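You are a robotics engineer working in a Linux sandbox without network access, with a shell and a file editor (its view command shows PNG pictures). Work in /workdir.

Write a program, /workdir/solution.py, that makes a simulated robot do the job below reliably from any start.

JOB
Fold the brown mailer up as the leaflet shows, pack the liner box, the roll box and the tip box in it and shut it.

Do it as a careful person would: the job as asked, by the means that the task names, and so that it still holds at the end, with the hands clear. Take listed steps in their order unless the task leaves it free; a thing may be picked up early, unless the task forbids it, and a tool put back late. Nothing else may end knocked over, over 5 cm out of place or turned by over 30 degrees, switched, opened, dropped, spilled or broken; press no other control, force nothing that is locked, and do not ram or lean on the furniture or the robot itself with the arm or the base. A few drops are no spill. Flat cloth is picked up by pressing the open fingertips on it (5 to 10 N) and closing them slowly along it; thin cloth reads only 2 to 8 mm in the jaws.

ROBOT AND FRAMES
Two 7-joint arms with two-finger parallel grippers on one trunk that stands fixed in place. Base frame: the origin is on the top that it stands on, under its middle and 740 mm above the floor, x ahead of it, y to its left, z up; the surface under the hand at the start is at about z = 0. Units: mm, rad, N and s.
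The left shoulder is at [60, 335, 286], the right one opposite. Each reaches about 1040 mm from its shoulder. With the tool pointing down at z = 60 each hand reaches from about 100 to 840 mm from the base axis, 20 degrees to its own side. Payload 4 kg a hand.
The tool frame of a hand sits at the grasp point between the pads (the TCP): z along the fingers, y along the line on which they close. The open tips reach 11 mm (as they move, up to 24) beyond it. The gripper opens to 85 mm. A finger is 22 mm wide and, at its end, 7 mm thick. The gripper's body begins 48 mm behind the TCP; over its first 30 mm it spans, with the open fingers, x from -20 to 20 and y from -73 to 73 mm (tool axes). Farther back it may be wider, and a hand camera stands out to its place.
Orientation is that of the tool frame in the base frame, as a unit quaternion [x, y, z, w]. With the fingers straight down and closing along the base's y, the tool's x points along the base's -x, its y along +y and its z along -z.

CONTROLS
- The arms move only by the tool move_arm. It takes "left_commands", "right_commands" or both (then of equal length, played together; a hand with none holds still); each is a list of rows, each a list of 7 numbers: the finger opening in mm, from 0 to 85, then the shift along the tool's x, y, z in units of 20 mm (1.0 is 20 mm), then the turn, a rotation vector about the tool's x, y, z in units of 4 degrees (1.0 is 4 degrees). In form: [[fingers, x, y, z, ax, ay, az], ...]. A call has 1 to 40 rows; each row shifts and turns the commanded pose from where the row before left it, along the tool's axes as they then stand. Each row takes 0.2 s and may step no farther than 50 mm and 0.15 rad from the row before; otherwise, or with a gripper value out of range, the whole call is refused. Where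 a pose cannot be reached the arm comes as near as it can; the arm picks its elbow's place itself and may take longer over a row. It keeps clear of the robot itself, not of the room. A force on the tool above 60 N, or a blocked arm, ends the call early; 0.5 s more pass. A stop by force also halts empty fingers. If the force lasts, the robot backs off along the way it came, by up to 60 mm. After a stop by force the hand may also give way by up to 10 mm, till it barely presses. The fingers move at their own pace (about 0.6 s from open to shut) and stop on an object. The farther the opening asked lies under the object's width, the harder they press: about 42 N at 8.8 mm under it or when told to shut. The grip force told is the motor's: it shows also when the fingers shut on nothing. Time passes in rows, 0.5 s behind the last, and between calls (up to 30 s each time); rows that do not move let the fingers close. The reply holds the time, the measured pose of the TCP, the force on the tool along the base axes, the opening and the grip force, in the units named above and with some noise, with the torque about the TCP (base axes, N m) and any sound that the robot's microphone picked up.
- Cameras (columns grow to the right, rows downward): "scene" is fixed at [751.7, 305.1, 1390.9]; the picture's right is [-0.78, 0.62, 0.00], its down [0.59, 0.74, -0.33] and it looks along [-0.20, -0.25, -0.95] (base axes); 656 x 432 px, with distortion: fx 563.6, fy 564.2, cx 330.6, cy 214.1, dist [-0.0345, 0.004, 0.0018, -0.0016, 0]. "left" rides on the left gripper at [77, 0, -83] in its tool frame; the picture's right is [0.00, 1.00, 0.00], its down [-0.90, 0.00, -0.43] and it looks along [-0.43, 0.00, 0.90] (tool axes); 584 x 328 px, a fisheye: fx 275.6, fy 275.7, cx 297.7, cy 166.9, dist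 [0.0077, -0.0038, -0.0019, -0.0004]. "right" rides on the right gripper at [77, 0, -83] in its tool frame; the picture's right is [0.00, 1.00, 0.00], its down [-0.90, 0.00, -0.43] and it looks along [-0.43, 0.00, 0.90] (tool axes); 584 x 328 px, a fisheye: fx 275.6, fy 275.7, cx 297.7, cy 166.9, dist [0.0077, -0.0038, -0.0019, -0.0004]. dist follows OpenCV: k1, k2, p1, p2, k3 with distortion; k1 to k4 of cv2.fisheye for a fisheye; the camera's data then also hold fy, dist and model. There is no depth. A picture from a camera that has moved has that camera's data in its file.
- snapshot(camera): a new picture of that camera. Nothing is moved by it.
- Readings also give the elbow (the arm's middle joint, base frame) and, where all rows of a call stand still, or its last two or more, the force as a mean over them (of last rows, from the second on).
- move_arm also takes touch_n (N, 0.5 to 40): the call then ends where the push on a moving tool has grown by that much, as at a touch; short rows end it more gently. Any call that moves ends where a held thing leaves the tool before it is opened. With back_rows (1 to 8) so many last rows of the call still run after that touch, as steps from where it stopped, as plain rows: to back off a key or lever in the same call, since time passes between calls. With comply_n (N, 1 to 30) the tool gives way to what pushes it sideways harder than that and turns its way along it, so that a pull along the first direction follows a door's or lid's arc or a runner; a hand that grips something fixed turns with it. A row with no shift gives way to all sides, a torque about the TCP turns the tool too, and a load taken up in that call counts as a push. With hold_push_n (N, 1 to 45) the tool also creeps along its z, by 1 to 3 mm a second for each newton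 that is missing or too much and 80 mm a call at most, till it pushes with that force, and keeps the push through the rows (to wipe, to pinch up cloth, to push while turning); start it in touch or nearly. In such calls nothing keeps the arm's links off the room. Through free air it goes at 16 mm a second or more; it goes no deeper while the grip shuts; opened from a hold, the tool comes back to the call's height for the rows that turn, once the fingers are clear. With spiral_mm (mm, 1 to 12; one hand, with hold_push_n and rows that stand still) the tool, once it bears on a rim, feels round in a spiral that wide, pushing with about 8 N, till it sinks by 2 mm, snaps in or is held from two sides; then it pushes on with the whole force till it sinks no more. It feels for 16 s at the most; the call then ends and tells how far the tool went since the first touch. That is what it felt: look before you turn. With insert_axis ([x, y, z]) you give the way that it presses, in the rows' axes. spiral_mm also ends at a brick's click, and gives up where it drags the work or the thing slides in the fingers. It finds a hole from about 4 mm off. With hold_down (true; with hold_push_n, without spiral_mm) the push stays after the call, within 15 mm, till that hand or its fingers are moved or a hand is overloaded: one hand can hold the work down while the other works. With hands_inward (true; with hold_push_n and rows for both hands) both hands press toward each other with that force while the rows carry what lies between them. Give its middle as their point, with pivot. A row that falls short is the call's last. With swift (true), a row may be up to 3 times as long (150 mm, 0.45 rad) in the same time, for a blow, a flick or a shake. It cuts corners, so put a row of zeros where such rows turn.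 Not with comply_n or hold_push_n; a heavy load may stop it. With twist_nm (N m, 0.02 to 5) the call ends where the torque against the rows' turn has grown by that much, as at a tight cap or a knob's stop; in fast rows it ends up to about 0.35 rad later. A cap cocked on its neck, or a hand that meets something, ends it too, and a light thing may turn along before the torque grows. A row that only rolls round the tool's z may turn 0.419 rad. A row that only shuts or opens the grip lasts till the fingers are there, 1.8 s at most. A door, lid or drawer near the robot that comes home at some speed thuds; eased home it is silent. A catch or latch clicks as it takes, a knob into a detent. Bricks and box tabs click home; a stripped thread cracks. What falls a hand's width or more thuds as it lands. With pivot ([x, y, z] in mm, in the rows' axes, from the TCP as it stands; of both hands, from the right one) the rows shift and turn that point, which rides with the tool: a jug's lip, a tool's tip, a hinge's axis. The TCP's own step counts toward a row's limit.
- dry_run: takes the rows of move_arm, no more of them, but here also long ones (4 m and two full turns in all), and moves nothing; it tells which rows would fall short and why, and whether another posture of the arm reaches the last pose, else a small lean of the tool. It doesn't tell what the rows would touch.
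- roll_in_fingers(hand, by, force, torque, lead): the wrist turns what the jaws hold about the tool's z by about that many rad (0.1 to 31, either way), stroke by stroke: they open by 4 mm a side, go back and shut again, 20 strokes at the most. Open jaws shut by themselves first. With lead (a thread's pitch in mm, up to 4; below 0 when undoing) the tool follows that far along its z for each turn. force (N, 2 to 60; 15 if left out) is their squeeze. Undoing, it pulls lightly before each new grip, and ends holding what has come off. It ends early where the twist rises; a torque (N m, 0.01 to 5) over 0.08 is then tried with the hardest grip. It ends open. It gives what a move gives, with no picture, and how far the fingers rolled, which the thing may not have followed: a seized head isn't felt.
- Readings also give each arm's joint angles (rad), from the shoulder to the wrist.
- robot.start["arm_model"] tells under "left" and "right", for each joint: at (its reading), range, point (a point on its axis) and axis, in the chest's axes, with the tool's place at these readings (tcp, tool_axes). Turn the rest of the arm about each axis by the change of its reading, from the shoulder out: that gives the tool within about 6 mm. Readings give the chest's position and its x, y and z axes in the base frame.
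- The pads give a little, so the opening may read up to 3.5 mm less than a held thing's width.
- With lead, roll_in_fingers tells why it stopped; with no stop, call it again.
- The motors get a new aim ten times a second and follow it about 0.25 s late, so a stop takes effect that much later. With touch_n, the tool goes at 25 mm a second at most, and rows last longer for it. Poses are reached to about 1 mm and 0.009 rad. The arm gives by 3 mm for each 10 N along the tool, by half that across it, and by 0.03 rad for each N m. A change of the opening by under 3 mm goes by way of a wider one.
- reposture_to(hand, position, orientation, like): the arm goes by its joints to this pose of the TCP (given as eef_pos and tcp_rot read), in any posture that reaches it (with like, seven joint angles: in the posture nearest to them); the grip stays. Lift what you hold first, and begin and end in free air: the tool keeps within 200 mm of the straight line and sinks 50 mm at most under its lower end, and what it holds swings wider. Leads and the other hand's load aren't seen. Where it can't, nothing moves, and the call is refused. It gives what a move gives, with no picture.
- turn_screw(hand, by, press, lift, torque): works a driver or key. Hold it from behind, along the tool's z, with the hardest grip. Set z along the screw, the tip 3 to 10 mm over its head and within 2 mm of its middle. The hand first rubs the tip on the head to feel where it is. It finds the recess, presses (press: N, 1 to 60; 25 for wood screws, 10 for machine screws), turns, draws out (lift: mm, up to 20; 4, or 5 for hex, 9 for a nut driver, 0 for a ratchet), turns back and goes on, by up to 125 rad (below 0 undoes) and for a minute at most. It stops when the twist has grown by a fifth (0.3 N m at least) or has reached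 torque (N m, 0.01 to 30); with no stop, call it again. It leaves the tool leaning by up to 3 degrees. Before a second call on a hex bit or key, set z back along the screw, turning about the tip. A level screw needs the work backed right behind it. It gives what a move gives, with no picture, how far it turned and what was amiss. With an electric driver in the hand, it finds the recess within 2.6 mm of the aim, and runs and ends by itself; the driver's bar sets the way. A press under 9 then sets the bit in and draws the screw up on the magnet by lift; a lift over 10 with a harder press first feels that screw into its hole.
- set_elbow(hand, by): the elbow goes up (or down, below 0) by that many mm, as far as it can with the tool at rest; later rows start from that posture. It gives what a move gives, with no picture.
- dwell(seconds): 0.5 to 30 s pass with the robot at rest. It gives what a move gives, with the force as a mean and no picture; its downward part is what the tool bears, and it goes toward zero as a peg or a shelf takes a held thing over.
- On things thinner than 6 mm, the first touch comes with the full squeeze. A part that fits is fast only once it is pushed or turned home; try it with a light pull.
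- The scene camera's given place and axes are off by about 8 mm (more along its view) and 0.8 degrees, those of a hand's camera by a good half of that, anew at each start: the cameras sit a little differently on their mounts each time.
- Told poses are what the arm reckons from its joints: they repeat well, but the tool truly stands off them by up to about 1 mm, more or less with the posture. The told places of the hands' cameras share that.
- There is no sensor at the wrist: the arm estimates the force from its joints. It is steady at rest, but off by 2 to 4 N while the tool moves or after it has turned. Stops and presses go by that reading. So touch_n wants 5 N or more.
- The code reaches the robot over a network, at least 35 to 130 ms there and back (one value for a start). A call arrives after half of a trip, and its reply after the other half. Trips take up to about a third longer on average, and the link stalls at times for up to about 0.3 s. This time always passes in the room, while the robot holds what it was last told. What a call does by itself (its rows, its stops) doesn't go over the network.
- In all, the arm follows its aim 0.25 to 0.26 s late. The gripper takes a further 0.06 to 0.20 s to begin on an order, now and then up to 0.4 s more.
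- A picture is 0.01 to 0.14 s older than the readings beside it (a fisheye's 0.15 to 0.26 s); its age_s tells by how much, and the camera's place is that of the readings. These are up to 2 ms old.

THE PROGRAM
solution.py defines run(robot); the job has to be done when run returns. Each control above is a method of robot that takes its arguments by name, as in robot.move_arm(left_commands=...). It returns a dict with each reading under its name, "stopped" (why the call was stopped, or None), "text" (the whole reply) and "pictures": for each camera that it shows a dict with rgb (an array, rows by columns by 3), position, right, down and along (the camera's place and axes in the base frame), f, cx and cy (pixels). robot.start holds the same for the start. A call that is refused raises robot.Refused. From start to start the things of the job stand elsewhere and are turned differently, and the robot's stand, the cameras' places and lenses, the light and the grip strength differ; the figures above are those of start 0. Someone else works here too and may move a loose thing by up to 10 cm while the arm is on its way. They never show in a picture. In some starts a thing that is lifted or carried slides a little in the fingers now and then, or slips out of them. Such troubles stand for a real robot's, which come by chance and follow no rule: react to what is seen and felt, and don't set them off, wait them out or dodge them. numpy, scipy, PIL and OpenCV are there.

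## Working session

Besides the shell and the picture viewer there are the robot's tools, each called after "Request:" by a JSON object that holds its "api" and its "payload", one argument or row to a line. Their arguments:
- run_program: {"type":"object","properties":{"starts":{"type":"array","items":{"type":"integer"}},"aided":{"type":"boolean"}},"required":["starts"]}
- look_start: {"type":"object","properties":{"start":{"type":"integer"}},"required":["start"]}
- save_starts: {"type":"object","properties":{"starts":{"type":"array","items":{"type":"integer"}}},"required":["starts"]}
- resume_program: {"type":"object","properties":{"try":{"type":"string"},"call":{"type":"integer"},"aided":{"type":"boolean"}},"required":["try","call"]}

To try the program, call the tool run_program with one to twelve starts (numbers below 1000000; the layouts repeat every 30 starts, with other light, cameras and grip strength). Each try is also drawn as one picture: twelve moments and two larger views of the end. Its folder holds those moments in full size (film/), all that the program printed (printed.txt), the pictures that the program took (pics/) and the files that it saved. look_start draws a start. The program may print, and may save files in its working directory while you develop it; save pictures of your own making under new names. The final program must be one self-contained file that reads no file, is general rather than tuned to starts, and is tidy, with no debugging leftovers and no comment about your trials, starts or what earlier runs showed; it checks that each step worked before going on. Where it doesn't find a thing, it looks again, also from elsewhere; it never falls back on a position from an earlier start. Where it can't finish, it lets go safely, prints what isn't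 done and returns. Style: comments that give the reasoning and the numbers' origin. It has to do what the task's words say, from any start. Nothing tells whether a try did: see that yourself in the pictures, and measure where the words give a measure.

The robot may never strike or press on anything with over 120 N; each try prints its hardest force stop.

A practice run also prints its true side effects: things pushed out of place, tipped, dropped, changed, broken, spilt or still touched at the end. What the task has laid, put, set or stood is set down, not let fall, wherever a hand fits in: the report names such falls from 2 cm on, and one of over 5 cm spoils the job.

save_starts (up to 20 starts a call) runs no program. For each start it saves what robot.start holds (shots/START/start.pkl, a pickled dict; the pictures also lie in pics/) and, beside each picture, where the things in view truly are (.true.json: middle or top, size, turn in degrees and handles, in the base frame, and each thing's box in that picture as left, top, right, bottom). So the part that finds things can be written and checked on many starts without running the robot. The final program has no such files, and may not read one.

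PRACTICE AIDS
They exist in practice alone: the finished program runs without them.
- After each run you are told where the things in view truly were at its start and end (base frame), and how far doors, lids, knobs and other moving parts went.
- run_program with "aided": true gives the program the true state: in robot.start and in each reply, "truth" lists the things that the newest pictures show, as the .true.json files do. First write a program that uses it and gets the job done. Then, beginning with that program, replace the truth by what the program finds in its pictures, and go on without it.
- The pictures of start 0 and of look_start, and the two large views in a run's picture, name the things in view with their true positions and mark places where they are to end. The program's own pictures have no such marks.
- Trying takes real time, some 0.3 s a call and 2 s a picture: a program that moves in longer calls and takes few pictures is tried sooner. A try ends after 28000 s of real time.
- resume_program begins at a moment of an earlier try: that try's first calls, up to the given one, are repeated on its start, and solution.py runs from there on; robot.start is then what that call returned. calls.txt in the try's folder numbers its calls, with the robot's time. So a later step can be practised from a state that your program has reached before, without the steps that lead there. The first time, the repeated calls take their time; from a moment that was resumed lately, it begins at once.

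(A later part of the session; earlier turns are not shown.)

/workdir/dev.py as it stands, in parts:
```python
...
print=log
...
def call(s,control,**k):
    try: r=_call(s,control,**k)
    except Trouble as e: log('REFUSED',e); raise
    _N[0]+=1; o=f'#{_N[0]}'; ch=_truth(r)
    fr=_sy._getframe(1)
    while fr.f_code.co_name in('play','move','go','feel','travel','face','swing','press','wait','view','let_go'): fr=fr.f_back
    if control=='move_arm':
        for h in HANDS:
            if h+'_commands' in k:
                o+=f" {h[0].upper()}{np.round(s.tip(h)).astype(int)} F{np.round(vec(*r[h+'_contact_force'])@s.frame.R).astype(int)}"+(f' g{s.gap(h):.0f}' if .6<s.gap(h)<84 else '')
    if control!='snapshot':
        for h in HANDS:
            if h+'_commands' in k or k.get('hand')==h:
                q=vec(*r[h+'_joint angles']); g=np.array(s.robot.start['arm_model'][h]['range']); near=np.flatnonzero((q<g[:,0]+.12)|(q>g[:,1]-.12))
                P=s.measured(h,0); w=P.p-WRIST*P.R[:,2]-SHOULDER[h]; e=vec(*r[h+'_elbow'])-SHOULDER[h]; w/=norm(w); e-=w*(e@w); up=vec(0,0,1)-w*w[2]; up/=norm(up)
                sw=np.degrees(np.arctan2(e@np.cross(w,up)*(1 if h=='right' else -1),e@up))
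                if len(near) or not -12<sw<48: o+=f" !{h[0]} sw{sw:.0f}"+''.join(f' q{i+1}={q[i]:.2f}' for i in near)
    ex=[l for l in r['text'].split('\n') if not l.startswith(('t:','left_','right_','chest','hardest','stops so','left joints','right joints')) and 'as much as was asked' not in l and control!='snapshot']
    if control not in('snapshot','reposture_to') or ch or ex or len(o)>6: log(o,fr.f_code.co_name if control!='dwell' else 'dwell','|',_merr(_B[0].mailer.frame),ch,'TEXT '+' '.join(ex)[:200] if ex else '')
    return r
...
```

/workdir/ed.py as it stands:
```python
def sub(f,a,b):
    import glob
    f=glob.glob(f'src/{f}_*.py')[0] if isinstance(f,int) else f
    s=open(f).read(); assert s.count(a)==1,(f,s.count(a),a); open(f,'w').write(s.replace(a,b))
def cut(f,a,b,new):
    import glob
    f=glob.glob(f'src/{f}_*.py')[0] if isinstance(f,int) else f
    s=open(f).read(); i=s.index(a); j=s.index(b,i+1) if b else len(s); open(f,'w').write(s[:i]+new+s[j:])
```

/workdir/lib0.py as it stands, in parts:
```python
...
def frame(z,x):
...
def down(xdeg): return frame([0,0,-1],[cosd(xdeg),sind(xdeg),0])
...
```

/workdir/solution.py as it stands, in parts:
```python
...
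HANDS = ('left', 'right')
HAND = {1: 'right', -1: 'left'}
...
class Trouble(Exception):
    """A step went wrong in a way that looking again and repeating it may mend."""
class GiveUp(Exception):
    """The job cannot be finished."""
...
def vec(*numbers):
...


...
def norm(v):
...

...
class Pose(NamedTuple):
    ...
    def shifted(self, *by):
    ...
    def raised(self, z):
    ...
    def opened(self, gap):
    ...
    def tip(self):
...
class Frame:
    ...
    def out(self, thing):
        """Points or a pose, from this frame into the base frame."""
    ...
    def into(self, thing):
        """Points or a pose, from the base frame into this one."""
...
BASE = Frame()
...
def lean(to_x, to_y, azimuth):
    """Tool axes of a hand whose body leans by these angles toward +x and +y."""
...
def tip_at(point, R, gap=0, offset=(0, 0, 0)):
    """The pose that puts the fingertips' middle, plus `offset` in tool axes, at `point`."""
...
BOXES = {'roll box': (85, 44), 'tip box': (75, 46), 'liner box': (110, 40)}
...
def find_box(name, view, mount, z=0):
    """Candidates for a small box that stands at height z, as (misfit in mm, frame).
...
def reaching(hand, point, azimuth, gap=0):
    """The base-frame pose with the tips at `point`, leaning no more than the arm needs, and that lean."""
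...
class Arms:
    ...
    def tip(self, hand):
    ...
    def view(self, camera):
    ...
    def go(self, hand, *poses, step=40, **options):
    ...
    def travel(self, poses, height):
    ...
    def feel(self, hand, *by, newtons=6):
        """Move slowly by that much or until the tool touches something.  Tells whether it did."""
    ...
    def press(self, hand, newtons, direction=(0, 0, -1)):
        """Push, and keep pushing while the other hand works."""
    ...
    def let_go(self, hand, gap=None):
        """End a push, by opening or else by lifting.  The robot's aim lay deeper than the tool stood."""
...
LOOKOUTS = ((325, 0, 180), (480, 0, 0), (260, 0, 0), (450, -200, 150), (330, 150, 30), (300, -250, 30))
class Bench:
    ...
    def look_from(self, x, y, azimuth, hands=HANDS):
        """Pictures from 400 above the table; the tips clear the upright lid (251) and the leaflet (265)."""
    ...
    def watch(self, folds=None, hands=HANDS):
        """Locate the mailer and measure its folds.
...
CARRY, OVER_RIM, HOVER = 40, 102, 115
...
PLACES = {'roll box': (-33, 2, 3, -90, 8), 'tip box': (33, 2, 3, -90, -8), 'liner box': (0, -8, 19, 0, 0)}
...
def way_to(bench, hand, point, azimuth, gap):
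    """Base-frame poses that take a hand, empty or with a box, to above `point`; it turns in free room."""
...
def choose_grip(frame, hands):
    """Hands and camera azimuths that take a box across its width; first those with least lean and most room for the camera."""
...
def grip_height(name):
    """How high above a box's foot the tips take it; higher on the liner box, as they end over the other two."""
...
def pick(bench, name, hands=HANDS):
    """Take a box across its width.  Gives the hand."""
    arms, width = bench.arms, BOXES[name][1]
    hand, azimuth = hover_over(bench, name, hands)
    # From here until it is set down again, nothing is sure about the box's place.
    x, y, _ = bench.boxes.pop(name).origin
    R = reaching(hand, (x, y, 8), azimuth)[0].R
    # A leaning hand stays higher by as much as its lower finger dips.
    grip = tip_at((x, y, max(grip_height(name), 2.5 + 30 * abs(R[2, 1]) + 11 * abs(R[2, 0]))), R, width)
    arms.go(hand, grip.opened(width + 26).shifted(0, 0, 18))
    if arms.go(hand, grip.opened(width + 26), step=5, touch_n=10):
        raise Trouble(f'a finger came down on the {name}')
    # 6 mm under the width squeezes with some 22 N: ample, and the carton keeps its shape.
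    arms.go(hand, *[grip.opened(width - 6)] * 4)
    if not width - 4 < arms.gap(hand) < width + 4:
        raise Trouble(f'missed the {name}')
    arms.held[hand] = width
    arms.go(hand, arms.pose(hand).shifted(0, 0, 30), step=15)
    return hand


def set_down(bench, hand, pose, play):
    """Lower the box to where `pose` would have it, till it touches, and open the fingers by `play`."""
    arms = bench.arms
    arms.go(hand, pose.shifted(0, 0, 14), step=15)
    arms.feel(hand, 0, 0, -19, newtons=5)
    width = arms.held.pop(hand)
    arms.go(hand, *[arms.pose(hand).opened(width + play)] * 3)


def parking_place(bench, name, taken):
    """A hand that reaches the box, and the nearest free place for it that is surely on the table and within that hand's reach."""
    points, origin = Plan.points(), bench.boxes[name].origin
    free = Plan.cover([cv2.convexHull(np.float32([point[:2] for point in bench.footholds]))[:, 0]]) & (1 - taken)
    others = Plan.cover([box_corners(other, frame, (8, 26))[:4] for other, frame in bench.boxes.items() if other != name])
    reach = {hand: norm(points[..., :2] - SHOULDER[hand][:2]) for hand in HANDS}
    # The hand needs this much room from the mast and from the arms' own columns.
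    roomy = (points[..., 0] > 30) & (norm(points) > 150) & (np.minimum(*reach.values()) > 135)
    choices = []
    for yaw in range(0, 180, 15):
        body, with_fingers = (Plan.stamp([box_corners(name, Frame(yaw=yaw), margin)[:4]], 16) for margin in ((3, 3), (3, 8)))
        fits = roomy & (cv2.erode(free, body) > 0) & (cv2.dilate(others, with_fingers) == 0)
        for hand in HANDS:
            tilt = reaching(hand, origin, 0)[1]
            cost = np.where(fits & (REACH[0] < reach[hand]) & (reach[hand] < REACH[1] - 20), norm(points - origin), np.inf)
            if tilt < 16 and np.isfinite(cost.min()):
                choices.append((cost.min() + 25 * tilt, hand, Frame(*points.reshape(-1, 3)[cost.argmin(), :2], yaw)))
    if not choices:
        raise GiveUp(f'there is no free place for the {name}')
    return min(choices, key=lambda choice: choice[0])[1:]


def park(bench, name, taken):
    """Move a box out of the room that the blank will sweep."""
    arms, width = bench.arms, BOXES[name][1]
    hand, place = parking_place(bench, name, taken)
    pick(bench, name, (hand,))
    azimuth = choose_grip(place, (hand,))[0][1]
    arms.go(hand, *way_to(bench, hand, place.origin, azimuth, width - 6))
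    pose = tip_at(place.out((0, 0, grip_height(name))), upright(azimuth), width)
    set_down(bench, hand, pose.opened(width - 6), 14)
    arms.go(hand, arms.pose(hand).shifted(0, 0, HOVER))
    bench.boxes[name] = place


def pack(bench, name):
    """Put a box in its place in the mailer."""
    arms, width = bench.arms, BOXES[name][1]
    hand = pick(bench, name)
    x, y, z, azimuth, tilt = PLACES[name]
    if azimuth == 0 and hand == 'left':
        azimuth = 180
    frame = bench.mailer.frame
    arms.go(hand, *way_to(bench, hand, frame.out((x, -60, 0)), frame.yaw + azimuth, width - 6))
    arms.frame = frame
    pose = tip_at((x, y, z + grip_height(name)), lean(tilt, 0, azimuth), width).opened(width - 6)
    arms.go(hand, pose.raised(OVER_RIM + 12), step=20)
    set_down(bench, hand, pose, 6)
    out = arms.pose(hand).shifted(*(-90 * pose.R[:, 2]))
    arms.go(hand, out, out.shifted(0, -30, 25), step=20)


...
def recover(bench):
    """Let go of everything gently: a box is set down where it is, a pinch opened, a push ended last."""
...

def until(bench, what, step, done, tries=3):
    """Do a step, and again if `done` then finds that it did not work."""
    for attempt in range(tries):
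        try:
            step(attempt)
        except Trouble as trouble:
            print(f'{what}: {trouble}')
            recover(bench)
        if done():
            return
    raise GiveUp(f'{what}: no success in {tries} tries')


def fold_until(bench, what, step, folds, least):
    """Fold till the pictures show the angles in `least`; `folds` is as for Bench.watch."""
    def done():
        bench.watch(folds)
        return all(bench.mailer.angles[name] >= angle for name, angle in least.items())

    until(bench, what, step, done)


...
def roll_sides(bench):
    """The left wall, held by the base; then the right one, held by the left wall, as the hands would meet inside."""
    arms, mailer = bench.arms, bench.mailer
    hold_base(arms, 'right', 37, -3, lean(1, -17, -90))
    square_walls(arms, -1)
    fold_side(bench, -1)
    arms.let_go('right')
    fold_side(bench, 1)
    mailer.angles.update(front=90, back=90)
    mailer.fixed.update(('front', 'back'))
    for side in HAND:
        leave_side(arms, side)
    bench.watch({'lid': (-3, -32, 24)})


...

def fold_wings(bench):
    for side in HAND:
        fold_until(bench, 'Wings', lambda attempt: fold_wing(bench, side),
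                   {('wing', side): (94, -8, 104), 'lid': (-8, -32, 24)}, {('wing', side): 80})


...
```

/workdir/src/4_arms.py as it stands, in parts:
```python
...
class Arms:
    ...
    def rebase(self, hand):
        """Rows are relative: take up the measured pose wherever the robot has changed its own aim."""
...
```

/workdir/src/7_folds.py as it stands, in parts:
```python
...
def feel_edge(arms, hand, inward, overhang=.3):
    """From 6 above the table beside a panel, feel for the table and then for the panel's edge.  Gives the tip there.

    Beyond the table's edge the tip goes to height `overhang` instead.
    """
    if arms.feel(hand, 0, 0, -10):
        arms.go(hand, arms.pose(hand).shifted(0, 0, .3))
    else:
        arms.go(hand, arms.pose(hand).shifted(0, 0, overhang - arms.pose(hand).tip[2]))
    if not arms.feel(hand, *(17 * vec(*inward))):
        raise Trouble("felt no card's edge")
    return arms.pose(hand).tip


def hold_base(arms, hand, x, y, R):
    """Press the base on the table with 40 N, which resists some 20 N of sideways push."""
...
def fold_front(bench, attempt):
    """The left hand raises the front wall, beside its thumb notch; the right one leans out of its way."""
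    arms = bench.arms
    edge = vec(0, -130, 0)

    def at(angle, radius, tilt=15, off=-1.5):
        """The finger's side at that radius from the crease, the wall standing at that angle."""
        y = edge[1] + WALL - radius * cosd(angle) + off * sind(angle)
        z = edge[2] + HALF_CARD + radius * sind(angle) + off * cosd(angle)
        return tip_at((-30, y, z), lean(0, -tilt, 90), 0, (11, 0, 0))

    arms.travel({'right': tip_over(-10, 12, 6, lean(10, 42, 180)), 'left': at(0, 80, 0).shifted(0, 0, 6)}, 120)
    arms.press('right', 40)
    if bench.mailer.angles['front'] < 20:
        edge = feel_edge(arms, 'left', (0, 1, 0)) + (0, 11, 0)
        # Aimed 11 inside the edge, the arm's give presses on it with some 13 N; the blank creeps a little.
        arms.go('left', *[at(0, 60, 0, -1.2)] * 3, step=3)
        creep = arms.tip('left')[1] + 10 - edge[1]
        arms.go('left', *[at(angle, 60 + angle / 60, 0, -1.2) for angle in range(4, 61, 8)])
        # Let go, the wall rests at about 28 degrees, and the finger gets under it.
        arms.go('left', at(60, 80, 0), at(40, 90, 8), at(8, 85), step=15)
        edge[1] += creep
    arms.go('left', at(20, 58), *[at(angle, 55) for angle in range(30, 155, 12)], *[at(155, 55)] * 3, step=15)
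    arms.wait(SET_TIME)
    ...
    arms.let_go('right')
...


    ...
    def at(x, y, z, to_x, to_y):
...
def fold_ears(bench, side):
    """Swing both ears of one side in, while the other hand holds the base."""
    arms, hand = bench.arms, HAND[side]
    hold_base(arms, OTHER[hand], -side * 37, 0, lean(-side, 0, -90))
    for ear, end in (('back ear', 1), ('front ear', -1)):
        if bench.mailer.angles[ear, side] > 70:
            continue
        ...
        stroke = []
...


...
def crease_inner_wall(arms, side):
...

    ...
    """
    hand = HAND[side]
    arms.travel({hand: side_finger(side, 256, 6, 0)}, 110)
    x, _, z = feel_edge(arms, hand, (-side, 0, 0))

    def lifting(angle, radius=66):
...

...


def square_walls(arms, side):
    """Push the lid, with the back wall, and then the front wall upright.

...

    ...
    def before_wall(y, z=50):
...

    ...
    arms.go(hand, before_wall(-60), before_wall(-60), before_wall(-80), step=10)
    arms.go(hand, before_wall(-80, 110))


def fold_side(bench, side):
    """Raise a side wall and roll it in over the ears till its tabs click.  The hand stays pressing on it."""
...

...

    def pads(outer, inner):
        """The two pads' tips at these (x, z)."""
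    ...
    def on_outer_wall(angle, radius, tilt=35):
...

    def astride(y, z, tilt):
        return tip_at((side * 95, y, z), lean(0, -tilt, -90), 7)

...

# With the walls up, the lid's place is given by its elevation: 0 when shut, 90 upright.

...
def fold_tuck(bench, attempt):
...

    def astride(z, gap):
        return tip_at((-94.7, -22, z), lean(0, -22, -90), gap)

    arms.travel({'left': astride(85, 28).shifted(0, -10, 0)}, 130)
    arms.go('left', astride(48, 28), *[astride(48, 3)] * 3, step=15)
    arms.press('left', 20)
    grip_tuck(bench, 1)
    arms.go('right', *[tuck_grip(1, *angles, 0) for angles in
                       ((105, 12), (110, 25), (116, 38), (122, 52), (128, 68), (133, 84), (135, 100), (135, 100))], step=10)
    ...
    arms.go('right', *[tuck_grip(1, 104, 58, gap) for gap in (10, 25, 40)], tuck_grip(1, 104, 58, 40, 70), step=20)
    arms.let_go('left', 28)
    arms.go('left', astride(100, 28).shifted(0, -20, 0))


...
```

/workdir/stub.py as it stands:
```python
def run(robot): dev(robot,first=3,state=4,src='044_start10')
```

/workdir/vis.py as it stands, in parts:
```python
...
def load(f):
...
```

```bash
cd /workdir && ./lg | grep -v -E "look_from \| M\[[-0-9 yt]*\] *$" | cut -c1-200
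```

```text
##### 046_start10
=== 3 fold the ears in after call 126 wall 2
#127 L[-37 -1 6] F[-2 2 1] hold_base | M[1 -1 y0] 
#128 L[-37 0 2] F[-9 -2 39] hold_base | M[1 -1 y0] 
#129 R[262 -6 6] F[-1 3 -5] crease_inner_wall | M[1 0 y0] 
#130 R[263 -5 0] F[-2 1 1] feel_edge | M[1 0 y0] 
#131 R[263 -5 0] F[-2 1 1] feel_edge | M[1 0 y0] 
#132 R[252 -5 1] F[3 -1 -2] feel_edge | M[1 0 y0] 
#133 R[251 -5 1] F[12 1 -2] crease_inner_wall | M[1 0 y0] 
#134 R[208 -6 65] F[8 0 6] crease_inner_wall | M[1 0 y0] RIW 60 RWT 8 
#135 R[247 -7 90] F[-1 -1 -2] crease_inner_wall | M[1 0 y0] RIW 26 RWT -0 
#136 L[-37 0 3] F[-1 4 1] fold_ears | M[1 0 y0] 
FIT 0.97 at [337.5 -9.3] -88.2 true-est M[1 1 y0] FW 82/82 BW 76/77 lid -31/-31 RFE 88/90 RBE 86/85 RIW 23/26 LFE 89/88 LBE 86/85
#143 R[37 0 6] F[2 -1 -1] hold_base | M[1 1 y0] 
#144 R[36 0 2] F[8 -7 40] hold_base | M[1 1 y0] 
#145 L[-263 -6 7] F[-2 4 2] crease_inner_wall | M[1 1 y0] 
#146 L[-263 -7 0] F[0 -1 1] feel_edge | M[1 1 y0] 
#147 L[-263 -7 0] F[0 -1 0] feel_edge | M[1 1 y0] 
#148 L[-249 -6 0] F[-5 2 0] feel_edge | M[1 1 y0] 
Ears: felt no card's edge
#149 L[-246 -6 70] F[1 -1 -1] recover | M[1 1 y0] 
#150 R[37 0 3] F[2 -1 -1] recover | M[1 1 y0] 
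#151 R[38 0 73] F[1 -1 -4] recover | M[1 1 y0] 
FIT 0.96 at [337.5 -9.3] -88.1 true-est M[1 1 y0] FW 82/82 BW 76/77 lid -31/-31 RFE 88/90 RBE 86/85 RIW 24/26 LFE 88/88 LBE 85/85 LIW 1/0
#158 R[36 0 6] F[2 -1 -1] hold_base | M[1 1 y0] 
#159 R[36 0 2] F[7 -6 39] hold_base | M[1 1 y0] 
#160 L[-263 -6 6] F[1 1 -1] crease_inner_wall | M[1 1 y0] 
#161 L[-263 -6 0] F[0 -1 1] feel_edge | M[1 1 y0] 
#162 L[-263 -6 0] F[0 -1 1] feel_edge | M[1 1 y0] 
#163 L[-250 -6 0] F[-2 -1 0] feel_edge | M[1 1 y0] 
#164 L[-249 -6 0] F[-12 0 0] crease_inner_wall | M[1 1 y0] 
#165 L[-205 -6 65] F[-5 -3 9] crease_inner_wall | M[1 1 y0] LIW 64 LWT 6 
#166 L[-248 -6 90] F[-1 -2 0] crease_inner_wall | M[1 1 y0] LIW 28 LWT -0 
#167 R[37 0 3] F[1 -1 -1] fold_ears | M[1 1 y0] 
FIT 0.96 at [337.7 -9.3] -88.1 true-est M[1 0 y0] FW 82/82 BW 76/77 lid -31/-31 RFE 89/90 RBE 86/85 RIW 23/26 LFE 87/88 LBE 86/85 LIW 27/28
=== 4 roll the side walls in after call 173 wall 193
#174 R[36 -2 10] F[3 -1 0] hold_base | M[1 0 y0] 
#175 R[37 -3 5] F[8 -5 40] hold_base | M[1 0 y0] 
#176 L[-220 251 117] F[1 -1 0] square_walls | M[1 0 y0] 
#177 L[-71 251 118] F[2 1 0] square_walls | M[1 0 y0] 
#178 L[-70 3 207] F[1 1 -1] square_walls | M[1 0 y0] TF 2 BW 92 lid 23 
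#179 L[-200 32 279] F[1 0 0] square_walls | M[1 0 y0] BW 89 lid 4 
#180 L[-75 -111 50] F[-1 -2 2] square_walls | M[1 0 y0] 
#181 L[-75 -91 50] F[0 0 0] square_walls | M[1 0 y0] FW 90 
#182 L[-75 -91 111] F[0 0 1] square_walls | M[1 0 y0] 
#183 L[-266 -6 29] F[-1 -1 2] !l sw23 q4=2.42 fold_side | M[-0 0 y0] 
#184 L[-114 -7 104] F[-2 -2 2] fold_side | M[-0 0 y0] LIW 44 LWT 6 LOW 68 LBE 87 
#185 L[-141 -6 83] F[-2 1 2] g70 !l sw41 q4=2.43 fold_side | M[-0 0 y0] LIW 49 
#186 L[-88 -6 86] F[-3 0 0] g70 fold_side | M[-0 0 y0] LWT 8 LOW 90 LFE 90 LBE 90 BW 87 
#187 L[-93 -6 35] F[3 0 2] g14 fold_side | M[-0 0 y0] LWT 43 LIW 128 
#188 L[-95 13 23] F[-1 -16 14] g10 fold_side | M[-0 5 y-2] LIW 120 LWT 60 
#189 L[-95 19 11] F[-3 -8 34] g10 !l sw-15 fold_side | M[-0 5 y-2] LIW 112 LWT 68 
#190 L[-95 18 9] F[-4 -14 47] g10 !l sw-14 fold_side | M[-0 5 y-2] LIW 92 LWT 88 TEXT heard: click, click
#191 R[37 -2 7] F[3 1 -1] roll_sides | M[-0 6 y-2] LIW 90 LWT 90 
#192 R[267 -7 28] F[3 0 -2] fold_side | M[1 8 y-2 t1] LIW 86 LWT 94 
#193 R[113 -6 102] F[1 0 -3] fold_side | M[1 9 y-2 t1] RIW 39 RWT 6 ROW 72 RBE 88 
#194 R[141 -7 82] F[1 1 -2] g70 fold_side | M[1 9 y-1 t1] 
#195 R[89 -6 85] F[3 0 -2] g70 fold_side | M[1 9 y-1 t1] RWT 10 RIW 50 ROW 90 RBE 90 
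#196 R[94 -5 35] F[1 0 3] g14 fold_side | M[1 10 y-1] RIW 127 RWT 45 
#197 R[92 17 23] F[0 -6 15] g9 !r sw-15 fold_side | M[-3 25 y1] RIW 120 RWT 60 
#198 R[92 20 12] F[3 -4 27] g10 !r sw-18 fold_side | M[-3 25 y0] RIW 116 RWT 64 TEXT right hand out of reach, approached as far as the arm can: row 4 (row 4: the arm would meet the robot's body; short
#199 R[92 19 9] F[4 -7 40] g10 !r sw-16 fold_side | M[-3 25 y1] RIW 91 RWT 89 TEXT heard: click, click
#200 R[90 19 10] F[2 -5 40] g30 !r sw-15 leave_side | M[-3 25 y1] RIW 87 RWT 94 
#201 R[98 -10 98] F[1 -1 -3] g30 leave_side | M[-1 20 y-1 t1] 
#202 L[-93 30 9] F[-3 9 44] g30 !l sw-15 leave_side | M[-1 19 y-1] 
#203 L[-94 -22 95] F[0 -2 1] g30 leave_side | M[-1 13 y-2] 
FIT 0.86 at [350.8 -7.3] -89.6 true-est M[1 0 y-0] lid -1/4
=== 5 pack the boxes after call 209 wall 432
#211 L[400 401 330] F[-6 0 0] !l sw49 step_aside | M[1 0 y-0] 
#212 L[146 650 330] F[-5 -1 1] !l sw71 step_aside | M[1 0 y-0] 
#215 R[189 322 115] F[-3 -3 1] g70 hover_over | M[1 0 y-0] 
hover_over roll box ('right', np.float64(72.81487471912192)) [191.8 315.8] 73 err [-0.2 -0.2] -0
#217 R[191 316 28] F[-3 -4 2] g70 pick | M[1 0 y-0] 
#218 R[191 315 10] F[0 0 1] g70 pick | M[1 0 y-0] 
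#219 R[191 315 4] F[0 0 1] g44 pick | M[1 0 y-0] 
#220 R[191 315 34] F[-1 -1 -2] g44 pick | M[1 0 y-0] 
#221 R[290 25 102] F[2 2 -4] g44 !r sw49 pack | M[1 0 y-0] 
#222 R[-33 2 93] F[-2 2 -6] g44 !r sw52 pack | M[1 0 y-0] 
#223 R[-33 1 21] F[-1 2 -5] g44 !r sw51 set_down | M[1 0 y-0] 
#224 R[-33 1 10] F[0 0 -1] g44 !r sw50 set_down | M[1 0 y-0] 
#225 R[-33 2 11] F[0 0 0] g50 !r sw50 set_down | M[1 0 y-0] 
#226 R[-20 -29 124] F[-1 0 0] g50 !r sw51 pack | M[1 0 y-0] 
pack roll box None [0. 0.] 0 [-33.3 0.5 11.] -179.0 0
FIT 0.91 at [351.2 -5.6] -89.6 true-est M[2 -0 y-0] lid -1/4
#233 R[634 -212 115] F[-3 -2 3] g73 hover_over | M[2 -0 y-0] 
hover_over tip box ('right', np.float64(-43.54723252526649)) [630.7 -208.8] 136 err [-2.3 0.2] -1
#235 R[632 -209 28] F[-4 -2 5] g73 pick | M[2 -0 y-0] 
#236 R[631 -209 10] F[0 2 2] g73 pick | M[2 -0 y-0] 
#237 R[631 -209 4] F[0 2 2] g46 pick | M[2 -0 y-0] 
#238 R[631 -209 34] F[0 2 -2] g46 pick | M[2 -0 y-0] 
#239 R[293 -251 41] F[3 3 -5] g46 !r sw62 q4=2.45 pack | M[2 -0 y-0] 
#240 R[292 -39 103] F[2 2 -7] g46 !r sw60 pack | M[2 -0 y-0] 
#241 R[33 3 93] F[-3 2 -6] g46 !r sw60 pack | M[2 -0 y-0] 
#242 R[33 3 20] F[-3 3 -5] g46 !r sw60 set_down | M[2 -0 y-0] 
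#243 R[32 3 10] F[2 1 1] g46 !r sw60 set_down | M[2 -0 y-0] 
#244 R[32 3 11] F[1 0 0] g52 !r sw60 set_down | M[2 -0 y-0] 
#245 R[20 -27 125] F[0 1 0] g52 !r sw58 pack | M[2 -0 y-0] 
pack tip box None [0. 0.] 0 [32.4 1.6 11.] -179.0 0
FIT 0.91 at [351.6 -5.9] -89.7 true-est M[2 -1 y-0] lid -1/4
#252 R[67 123 115] F[-1 -3 4] g66 hover_over | M[2 -1 y-0] 
hover_over liner box ('right', np.float64(21.632067760382284)) [70.2 118.3] 22 err [-0.8 0.3] -0
#254 R[70 119 31] F[-2 -3 4] g66 pick | M[2 -1 y-0] 
#255 R[71 119 13] F[-1 1 3] g66 pick | M[2 -1 y-0] 
#256 R[71 119 7] F[-1 2 2] g40 pick | M[2 -1 y-0] 
#257 R[71 119 38] F[-2 1 -2] g40 pick | M[2 -1 y-0] 
#258 R[292 -6 103] F[-1 1 -1] g40 pack | M[2 -1 y-0] 
#259 R[0 -8 91] F[0 -1 0] g40 pack | M[2 -1 y-0] 
#260 R[-1 -7 41] F[-1 -1 0] g40 set_down | M[2 -1 y-0] 
#261 R[0 -7 27] F[-1 1 0] g40 set_down | M[2 -1 y-0] 
#262 R[0 -7 28] F[-1 1 -1] g46 set_down | M[2 -1 y-0] 
#263 R[-1 -38 142] F[0 2 -1] g46 pack | M[2 -1 y-0] lid 2 
pack liner box None [0. 0.] 0 [-1. -7.6 27.] -89.0 0
FIT 0.92 at [350.9 -5.6] -89.7 true-est M[2 0 y-0] lid -3/2
FIT 0.88 at [350.8 -7.] -89.6 true-est M[1 0 y-0] lid -2/2
=== 6 fold the wings after call 273 wall 727
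#275 L[-32 106 281] F[-1 -6 -1] grip_tuck | M[1 0 y-0] 
#276 L[-32 88 200] F[0 -4 -1] g3 grip_tuck | M[1 0 y-0] TF -2 lid -8 
#277 L[-32 88 199] F[-2 0 16] g3 fold_wing | M[1 0 y-0] 
#278 R[195 -25 123] F[-4 3 -5] fold_wing | M[1 0 y-0] 
#279 R[121 106 122] F[-3 3 -5] fold_wing | M[1 0 y-0] 
#280 R[131 53 135] F[-2 7 -5] fold_wing | M[1 0 y-0] RLW 40 lid -10 
#281 R[49 46 137] F[0 2 -2] fold_wing | M[1 0 y-0] TF -0 RLW 158 
#282 dwell | M[1 -1 y-0] 
#283 R[186 -14 169] F[-3 5 -5] fold_wing | M[1 -1 y-0] RLW 95 
#284 L[-32 85 191] F[0 -5 0] g40 fold_wing | M[1 -1 y-0] lid -5 
#285 L[-32 106 276] F[1 -5 -1] g40 fold_wing | M[1 -1 y-0] 
FIT 0.93 at [350.4 -6.7] -89.8 true-est M[1 -0 y-0] lid -7/-5 RLW 95/95
#293 R[32 106 280] F[0 1 1] grip_tuck | M[1 -0 y-0] 
#294 R[31 88 200] F[1 2 0] g3 grip_tuck | M[1 -0 y-0] lid -10 
#295 R[31 88 199] F[2 5 16] g3 fold_wing | M[1 -0 y-0] 
#296 L[-196 -25 123] F[1 -1 0] fold_wing | M[1 -0 y-0] BW 89 
#297 L[-121 106 123] F[0 1 1] fold_wing | M[1 -0 y-0] 
#298 L[-131 53 135] F[-1 2 1] fold_wing | M[1 -0 y-0] LLW 39 
#299 L[-49 46 137] F[1 -3 1] fold_wing | M[1 -0 y-0] LLW 158 
#300 dwell | M[1 -0 y-0] LWT 93 
#301 L[-186 -14 169] F[0 -1 2] fold_wing | M[1 -0 y-0] LLW 94 RWT 92 
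#302 R[31 86 193] F[0 1 0] g40 fold_wing | M[1 -0 y-0] lid -6 
#303 R[32 105 276] F[1 2 -1] g40 fold_wing | M[1 -0 y-0] lid -4 
FIT 0.95 at [349.8 -7.1] -89.7 true-est M[1 0 y-0] lid -6/-4 RLW 95/95 LLW 94/94
=== 7 fold the tuck flap after call 309 wall 1008
#310 L[-94 -33 85] F[0 -4 1] g28 fold_tuck | M[1 0 y-0] 
#311 L[-95 -22 48] F[0 -3 0] g10 fold_tuck | M[-0 0 y-0] 
#312 L[-94 -21 47] F[-3 -4 20] g10 fold_tuck | M[-0 0 y-0] 
#314 R[32 107 280] F[0 1 0] grip_tuck | M[1 1 y-0] 
#315 R[32 88 200] F[2 0 -1] g3 grip_tuck | M[1 1 y-0] lid -11 
#316 R[32 129 167] F[-4 4 4] g3 !r sw-43 fold_tuck | M[1 1 y-0] TF 97 lid -36 BW 85 
#317 dwell | M[1 0 y-0] 
#318 R[32 77 196] F[-3 4 0] g3 !r sw-47 fold_tuck | M[1 0 y-0] TF 56 lid -6 
#319 R[31 25 248] F[-3 2 -4] g40 !r sw-56 fold_tuck | M[1 0 y-0] 
#320 L[-95 -23 39] F[-2 -2 0] g28 fold_tuck | M[1 0 y-0] 
#321 L[-94 -42 100] F[-1 -4 0] g28 fold_tuck | M[1 0 y-0] 
FIT 0.97 at [350.2 -7.3] -90.1 true-est M[1 -0 y0] lid -15/-6 TF 58/56 RLW 97/95 LLW 96/94
=== 8 shut the lid after call 327 wall 1193
#329 L[-102 -35 82] F[1 -5 0] shut_lid | M[1 -0 y0] 
#330 L[-102 -35 70] F[-1 -7 23] shut_lid | M[1 -0 y0] 
#332 R[25 58 257] F[3 0 1] shut_lid | M[1 1 y0] 
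#333 R[25 58 178] F[1 2 -1] shut_lid | M[1 1 y0] 
#334 R[25 -35 158] F[1 0 2] g58 shut_lid | M[1 1 y0] lid 42 
#335 R[25 -20 108] F[0 -1 1] g54 !r sw-1 q7=-3.06 shut_lid | M[1 1 y0] TF 112 lid 52 
#336 R[25 -24 96] F[-3 1 2] g54 !r sw-15 q7=-3.08 shut_lid | M[2 1 y0] lid 58 
#337 R[25 -48 90] F[1 4 2] g71 shut_lid | M[2 1 y0] TF 97 lid 81 
#338 R[25 -49 80] F[0 0 3] g71 shut_lid | M[2 1 y0] lid 90 TF 90 
#339 dwell | M[2 1 y0] 
#340 R[25 -50 119] F[0 1 -2] g70 shut_lid | M[2 1 y0] 
#341 L[-103 -35 80] F[0 -4 1] shut_lid | M[2 1 y0] 
FIT 0.98 at [350.1 -8.2] -90.1 true-est M[1 1 y0] lid 93/90 TF 90/90 RLW 97/95 LLW 96/94
END call 347 wall 1385 {'lid': 90, 'RFE': 90, 'RBE': 90, 'LFE': 90, 'LBE': 90, 'FW': 90, 'RLW': 95, 'BW': 85, 'RIW': 87, 'RWT': 92, 'LIW': 86, 'LWT': 93, 'TF': 90, 'LOW': 90, 'ROW': 90, 'LLW': 94}
```

View /workdir/runs/046_start10/film.png

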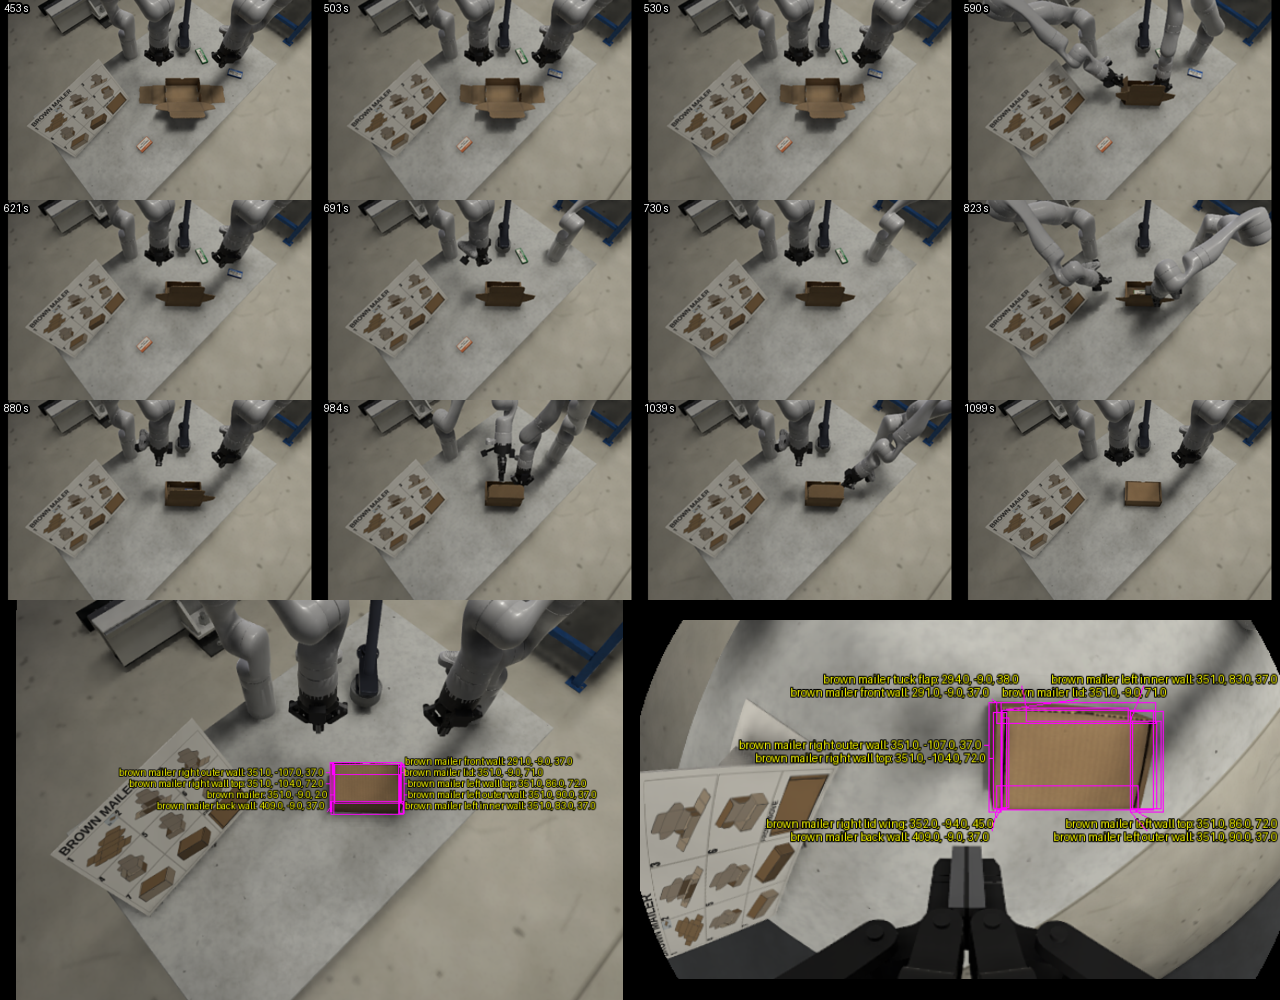

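```bash
cd /workdir && grep "robot's body" runs/046_start10/log.txt; ./lg 044_start10 | sed -n '/=== 1/,/=== 2/p' | cut -c1-160 | head -8; python - <<'EOF'
import pickle
s=pickle.load(open('shots/0/start.pkl','rb'))
print(s['arm_model']['right']['range'])
EOF
```

```text
#198 R[92 20 12] F[ 3 -4 27] g10 !r sw-18 fold_side | M[-3 25 y0] RIW 116 RWT 64  TEXT right hand out of reach, approached as far as the arm can: row 4 (row 4: the arm would meet the robot's body; short by 0.0 mm and 0.0 rad)
=== 1 raise the front wall after call 41 wall 209
#44 L[-30 -150 6] F[0 0 -2] R[-10 12 12] F[0 -5 2] !r sw49 fold_front | M[1 0 y0] 
#45 R[-10 13 6] F[8 -8 39] !r sw49 fold_front | M[1 0 y0] 
#46 L[-30 -150 0] F[0 -2 0] feel_edge | M[1 0 y0] 
#47 L[-30 -150 0] F[0 -2 -1] feel_edge | M[1 0 y0] 
#48 L[-31 -141 0] F[-1 0 -1] feel_edge | M[1 0 y0] 
#49 L[-31 -137 0] F[-5 -13 2] fold_front | M[0 4 y0] 
#50 L[-31 -108 57] F[-6 -13 11] fold_front | M[0 4 y0] FW 54 
[[-3.05433, 3.05433], [-2.19911, 2.19911], [-3.05433, 3.05433], [0.03491, 2.53073], [-3.05433, 3.05433], [-2.04204, 2.04204], [-3.05433, 3.05433]]
```

```bash
cd /workdir
cat > /tmp/e.py <<'EOF'
from ed import *
sub(7,"*(17 * vec(*inward))","*(23 * vec(*inward))")
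cut(7,'''    def astride(y, z, tilt):
        return tip_at((side * 95''','''# With the walls up, the lid''','''    def astride(y, z, tilt, gap):
        return tip_at((side * 95, y, z), lean(0, -tilt, -90), gap)

    # Get under the inner wall and raise the outer wall by it.
    arms.travel({hand: at(260, 30, 12)}, 110)
    arms.go(hand, at(258, 10, 15), at(230, 12, 15), at(215, 24, 20), at(200, 36, 24), at(186, 48, 28),
            on_outer_wall(38, 100, 32), on_outer_wall(50, 100), on_outer_wall(62, 100), on_outer_wall(74, 102),
            on_outer_wall(85, 105), step=15)
    # The inner finger stays on the inner wall while the outer one opens down behind the outer wall ...
    arms.go(hand, *[at(107, 106, 35, gap) for gap in (10, 20, 30, 40, 50, 60, 70, 70, 70)])
    if bench.mailer.angles['outer wall', side] > 20:
        # A side that has sprung back from a roll is out of the inner finger's way: the outer one gathers it, lower down.
        arms.go(hand, *[pads((168, 45), (107, 102))] * 2, pads((135, 52), (77, 106)), step=10)
    else:
        arms.go(hand, at(90, 110, 35, 70), at(72, 110, 35, 70), step=10)
    arms.go(hand, pads((117, 65), (60, 105)), step=10)
    bench.mailer.angles.update({(name, side): angle for name, angle in SPRUNG_BACK.items()})
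    # ... and then sweeps the inner wall down against it.
    arms.go(hand, *(pads(outer, inner) for outer, inner in (
        ((112, 58), (53, 92)), ((107, 52), (49, 79)), ((104, 46), (49, 66)), ((102, 42), (53, 55)),
        ((101, 38), (60, 45)), ((101, 35), (69, 38)), *[((100.5, 33), (78, 33))] * 2)))
    # The wall's top is still aslant.  The hand leans along the wall, loosely so as not to drag it,
    # then pinches the inner wall upright over its slots and presses the top down with its knuckles.
    clicks = arms.clicks
    arms.go(hand, astride(4, 31, 10, 19), *[astride(15, 28, 20, gap) for gap in (19, 15, 11, 7, 7, 7)], astride(19, 18, 20, 7))
    arms.press(hand, 44)
    if arms.clicks < clicks + 2:
        # The arm's give makes 3 mm some 10 N more, still under the robot's limit of 60.
        arms.go(hand, *[arms.pose(hand).shifted(0, 0, -3)] * 6)
        arms.press(hand, 40)
    if arms.clicks == clicks:
        raise Trouble('the side wall did not click')
    latched = {(name, side): 90 for name in (*SPRUNG_BACK, 'front ear', 'back ear')} | {'front': 90, 'back': 90}
    bench.mailer.angles.update(latched)
    bench.mailer.fixed.update(latched)


def hold_wall(arms):
    """The left hand pinches the finished left wall and presses the mailer on the table by it."""
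    def astride(z, gap):
        return tip_at((-94.7, -22, z), lean(0, -22, -90), gap)

    arms.travel({'left': astride(85, 28).shifted(0, -10, 0)}, 130)
    arms.go('left', astride(48, 28), *[astride(48, 3)] * 3, step=15)
    arms.press('left', 20)


def leave_wall(arms, side):
    hand = HAND[side]
    arms.let_go(hand, 30)
    pose = arms.pose(hand)
    arms.go(hand, pose.shifted(*((pose.tip[2] - 110) * pose.R[:, 2])))


''')
sub(7,'''def fold_side(bench, side):''','''# How a side stands that was rolled in but is not held by its tabs.
SPRUNG_BACK = {'outer wall': 50, 'wall top': 25, 'inner wall': 70}


def fold_side(bench, side):''')
cut(7,'''
    def astride(z, gap):
        return tip_at((-94.7, -22, z), lean(0, -22, -90), gap)

    arms.travel({'left': astride(85, 28).shifted(0, -10, 0)}, 130)
    arms.go('left', astride(48, 28), *[astride(48, 3)] * 3, step=15)
    arms.press('left', 20)
    grip_tuck''','''(bench, 1)''','''    hold_wall(arms)
    grip_tuck''')
sub(7,'''    arms.let_go('left', 28)
    arms.go('left', astride(100, 28).shifted(0, -20, 0))
''','''    leave_wall(arms, -1)
''')
cut(8,'''    hold_base(arms, 'right', 37, -3''','''def fold_wings''','''
    def loose_sides():
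        return [side for side in HAND if ('outer wall', side) not in mailer.fixed]

    def step(attempt):
        if -1 in loose_sides():
            hold_base(arms, 'right', 37, -3, lean(1, -17, -90))
            square_walls(bench, -1)
            fold_side(bench, -1)
            arms.let_go('right')
        else:
            hold_wall(arms)
        fold_side(bench, 1)
        for side in HAND:
            leave_wall(arms, side)

    def done():
        folds = {(name, side): (mailer.angles[name, side], 0, angle + 16)
                 for side in loose_sides() for name, angle in SPRUNG_BACK.items()}
        bench.watch({'lid': (mailer.angles['lid'], -32, 24), **folds})
        return not loose_sides()

    until(bench, 'Side walls', step, done, tries=4)


def pack_boxes(bench):
    arms, mailer = bench.arms, bench.mailer
    for name, (_, _, z, *_) in PLACES.items():
        def inside(view):
            places = [mailer.frame.into(frame.origin) for _, frame in find_box(name, view, mailer.mounts[view.camera], z)]
            return any(abs(x) < 72 and abs(y) < 40 for x, y, _ in places)

        def done():
            hand = min(HANDS, key=lambda hand: norm(arms.aim[hand].p - mailer.frame.origin))
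            return name not in bench.boxes and (any(map(inside, bench.watch(hands=(hand,))))
                                                or inside(*bench.look_from(*LOOKOUTS[2], (hand,))))

        until(bench, f'Packing the {name}', lambda attempt: pack(bench, name), done, tries=5)
    bench.watch()


''')
sub(8,"            return name not in bench.boxes and (any(map(inside, bench.watch(hands=(hand,))))\n                                                or inside(*bench.look_from(*LOOKOUTS[2], (hand,))))\n",
"            views = bench.watch(hands=(hand,))\n            return any(map(inside, views)) or inside(*bench.look_from(*LOOKOUTS[2], (hand,)))\n")
sub(7,"def square_walls(arms, side):","def square_walls(bench, side):")
sub(7,'''    """
    hand = HAND[side]

    def behind_lid''','''    """
    arms, hand = bench.arms, HAND[side]

    def behind_lid''')
sub(7,"    arms.go(hand, before_wall(-80, 110))\n","    arms.go(hand, before_wall(-80, 110))\n    bench.mailer.angles.update(front=89, back=88, lid=2)\n")
cut(8,'''def until(bench''','''def fold_until''','''def until(bench, what, step, done, tries=3):
    """Do a step, and again if `done` then finds that it did not work."""
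    def guarded(action, *arguments):
        try:
            return action(*arguments)
        except Trouble as trouble:
            print(f'{what}: {trouble}')
            recover(bench)
            return None

    for attempt in range(tries):
        guarded(step, attempt)
        worked = guarded(done)
        if worked or worked is None and done():
            return
    raise GiveUp(f'{what}: no success in {tries} tries')


''')
cut(6,'''def set_down(''','''def parking_place''','''def set_down(arms, hand, pose, play):
    """Lower the box to about where `pose` would have it, till it touches, and open the fingers by `play`."""
    if not arms.go(hand, pose.shifted(0, 0, 14), step=5, touch_n=10):
        arms.feel(hand, 0, 0, -19, newtons=5)
    elif arms.tip(hand)[2] > 55:
        return False
    width = arms.held.pop(hand)
    arms.go(hand, *[arms.pose(hand).opened(width + play)] * 3)
    return True


def put_on_table(bench, hand, name, place):
    arms, width = bench.arms, BOXES[name][1]
    arms.frame = BASE
    azimuth = choose_grip(place, (hand,))[0][1]
    arms.go(hand, *way_to(bench, hand, place.origin, azimuth, width - 6))
    R = reaching(hand, place.origin, azimuth)[0].R
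    if not set_down(arms, hand, tip_at(place.out((0, 0, grip_height(name))), R, width).opened(width - 6), 14):
        raise Trouble(f'something is in the way of the {name}')
    arms.go(hand, arms.pose(hand).shifted(0, 0, HOVER))
    bench.boxes[name] = place


''')
cut(6,'''    arms, width = bench.arms, BOXES[name][1]
    hand, place = parking_place''','''def pack(''','''    hand, place = parking_place(bench, name, taken)
    pick(bench, name, (hand,))
    put_on_table(bench, hand, name, place)


''')
sub(6,'''    hand = pick(bench, name)
''','''    hand, old_place = pick(bench, name)
''')
sub(6,'''    set_down(bench, hand, pose, 6)
''','''    if not set_down(arms, hand, pose, 6):
        arms.go(hand, arms.pose(hand).raised(OVER_RIM + 24))
        put_on_table(bench, hand, name, old_place)
        raise Trouble(f'the {name} met the rim')
''')
sub(6,'''"""Take a box across its width.  Gives the hand."""''','''"""Take a box across its width.  Gives the hand and where the box stood."""''')
sub(6,'''    x, y, _ = bench.boxes.pop(name).origin
''','''    place = bench.boxes.pop(name)
    x, y, _ = place.origin
''')
sub(6,'''step=15)
    return hand
''','''step=15)
    return hand, place
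''')
sub(6,'''till it touches, and open the fingers by `play`."""''','''till it touches, and open the fingers by `play`.

    Tells whether it did so: a box that touches higher up than two others would stand is kept.
    """''')
sub('dev.py',"                o+=f\" {h[0].upper()}","                o+=f\" {h[0].upper()}")
sub('dev.py',"            if h+'_commands' in k:\n                o+=","            if h+'_commands' in k or h in s.pressing and fr.f_code.co_name=='fold_side':\n                o+=")
EOF
python /tmp/e.py; echo "def run(robot): dev(robot)" > stub.py && ./mk stub.py && python -m pyflakes solution.py 2>&1 | head; sed -n '/^def fold_side/,/^def hold_wall/p' src/7_folds.py | head -24; sed -n '/^def fold_tuck/,/^def shut/p' src/7_folds.py
```

```text
python3.13: No module named pyflakes
def fold_side(bench, side):
    """Raise a side wall and roll it in over the ears till its tabs click.  The hand stays pressing on it."""
    arms, hand = bench.arms, HAND[side]

    def at(x, z, tilt, gap=0):
        return side_finger(side, x, z, tilt, gap)

    def pads(outer, inner):
        """The two pads' tips at these (x, z)."""
        span, (x, z) = vec(*outer) - inner, (vec(*outer) + inner) / 2
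        return tip_at((side * x, -6, z), lean(-side * heading(span), 0, -90), float(norm(span)))

    def on_outer_wall(angle, radius, tilt=35):
        return at(HALF_LENGTH + radius * cosd(angle), HALF_CARD + radius * sind(angle), tilt)

    def astride(y, z, tilt, gap):
        return tip_at((side * 95, y, z), lean(0, -tilt, -90), gap)

    # Get under the inner wall and raise the outer wall by it.
    arms.travel({hand: at(260, 30, 12)}, 110)
    arms.go(hand, at(258, 10, 15), at(230, 12, 15), at(215, 24, 20), at(200, 36, 24), at(186, 48, 28),
            on_outer_wall(38, 100, 32), on_outer_wall(50, 100), on_outer_wall(62, 100), on_outer_wall(74, 102),
            on_outer_wall(85, 105), step=15)
    # The inner finger stays on the inner wall while the outer one opens down behind the outer wall ...
def fold_tuck(bench, attempt):
    """Bend the tuck flap forward with the right hand, the lid giving way backward; the left holds the side wall."""
    arms = bench.arms
    hold_wall(arms)
    grip_tuck(bench, 1)
    arms.go('right', *[tuck_grip(1, *angles, 0) for angles in
                       ((105, 12), (110, 25), (116, 38), (122, 52), (128, 68), (133, 84), (135, 100), (135, 100))], step=10)
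    arms.wait(SET_TIME)
    arms.go('right', *[tuck_grip(1, *angles, 0) for angles in ((130, 85), (118, 70), (104, 58))], step=15)
    arms.go('right', *[tuck_grip(1, 104, 58, gap) for gap in (10, 25, 40)], tuck_grip(1, 104, 58, 40, 70), step=20)
    leave_wall(arms, -1)


def shut_lid(bench, attempt):
```

```bash
cd /workdir && cat > /tmp/e.py <<'EOF'
from ed import *
sub(7,"    arms.go(hand, pose.shifted(*((pose.tip[2] - 110) * pose.R[:, 2])))\n","    arms.go(hand, pose.shifted(*((pose.tip[2] - 125) * pose.R[:, 2])))\n    arms.rebase(hand)\n")
sub(8,"step=15)\n        except","step=15)\n            arms.rebase(hand)\n        except")
EOF
python /tmp/e.py; ./mk stub.py; cat > sm <<'EOF'
#!/bin/bash
# sm [prefix]: only the notable lines of a run's logs
cd /workdir
./lg $1 | grep -E "^#####|^===|^END|ABORT|REFUSED|TEXT|DRY|^[A-Z][a-z]+[ a-zA-Z]*: |^While|^pack |FIT 0\.[0-7]|Traceback|Error" | cut -c1-${2:-210}
EOF
chmod +x sm
```

```text
(no output)
```

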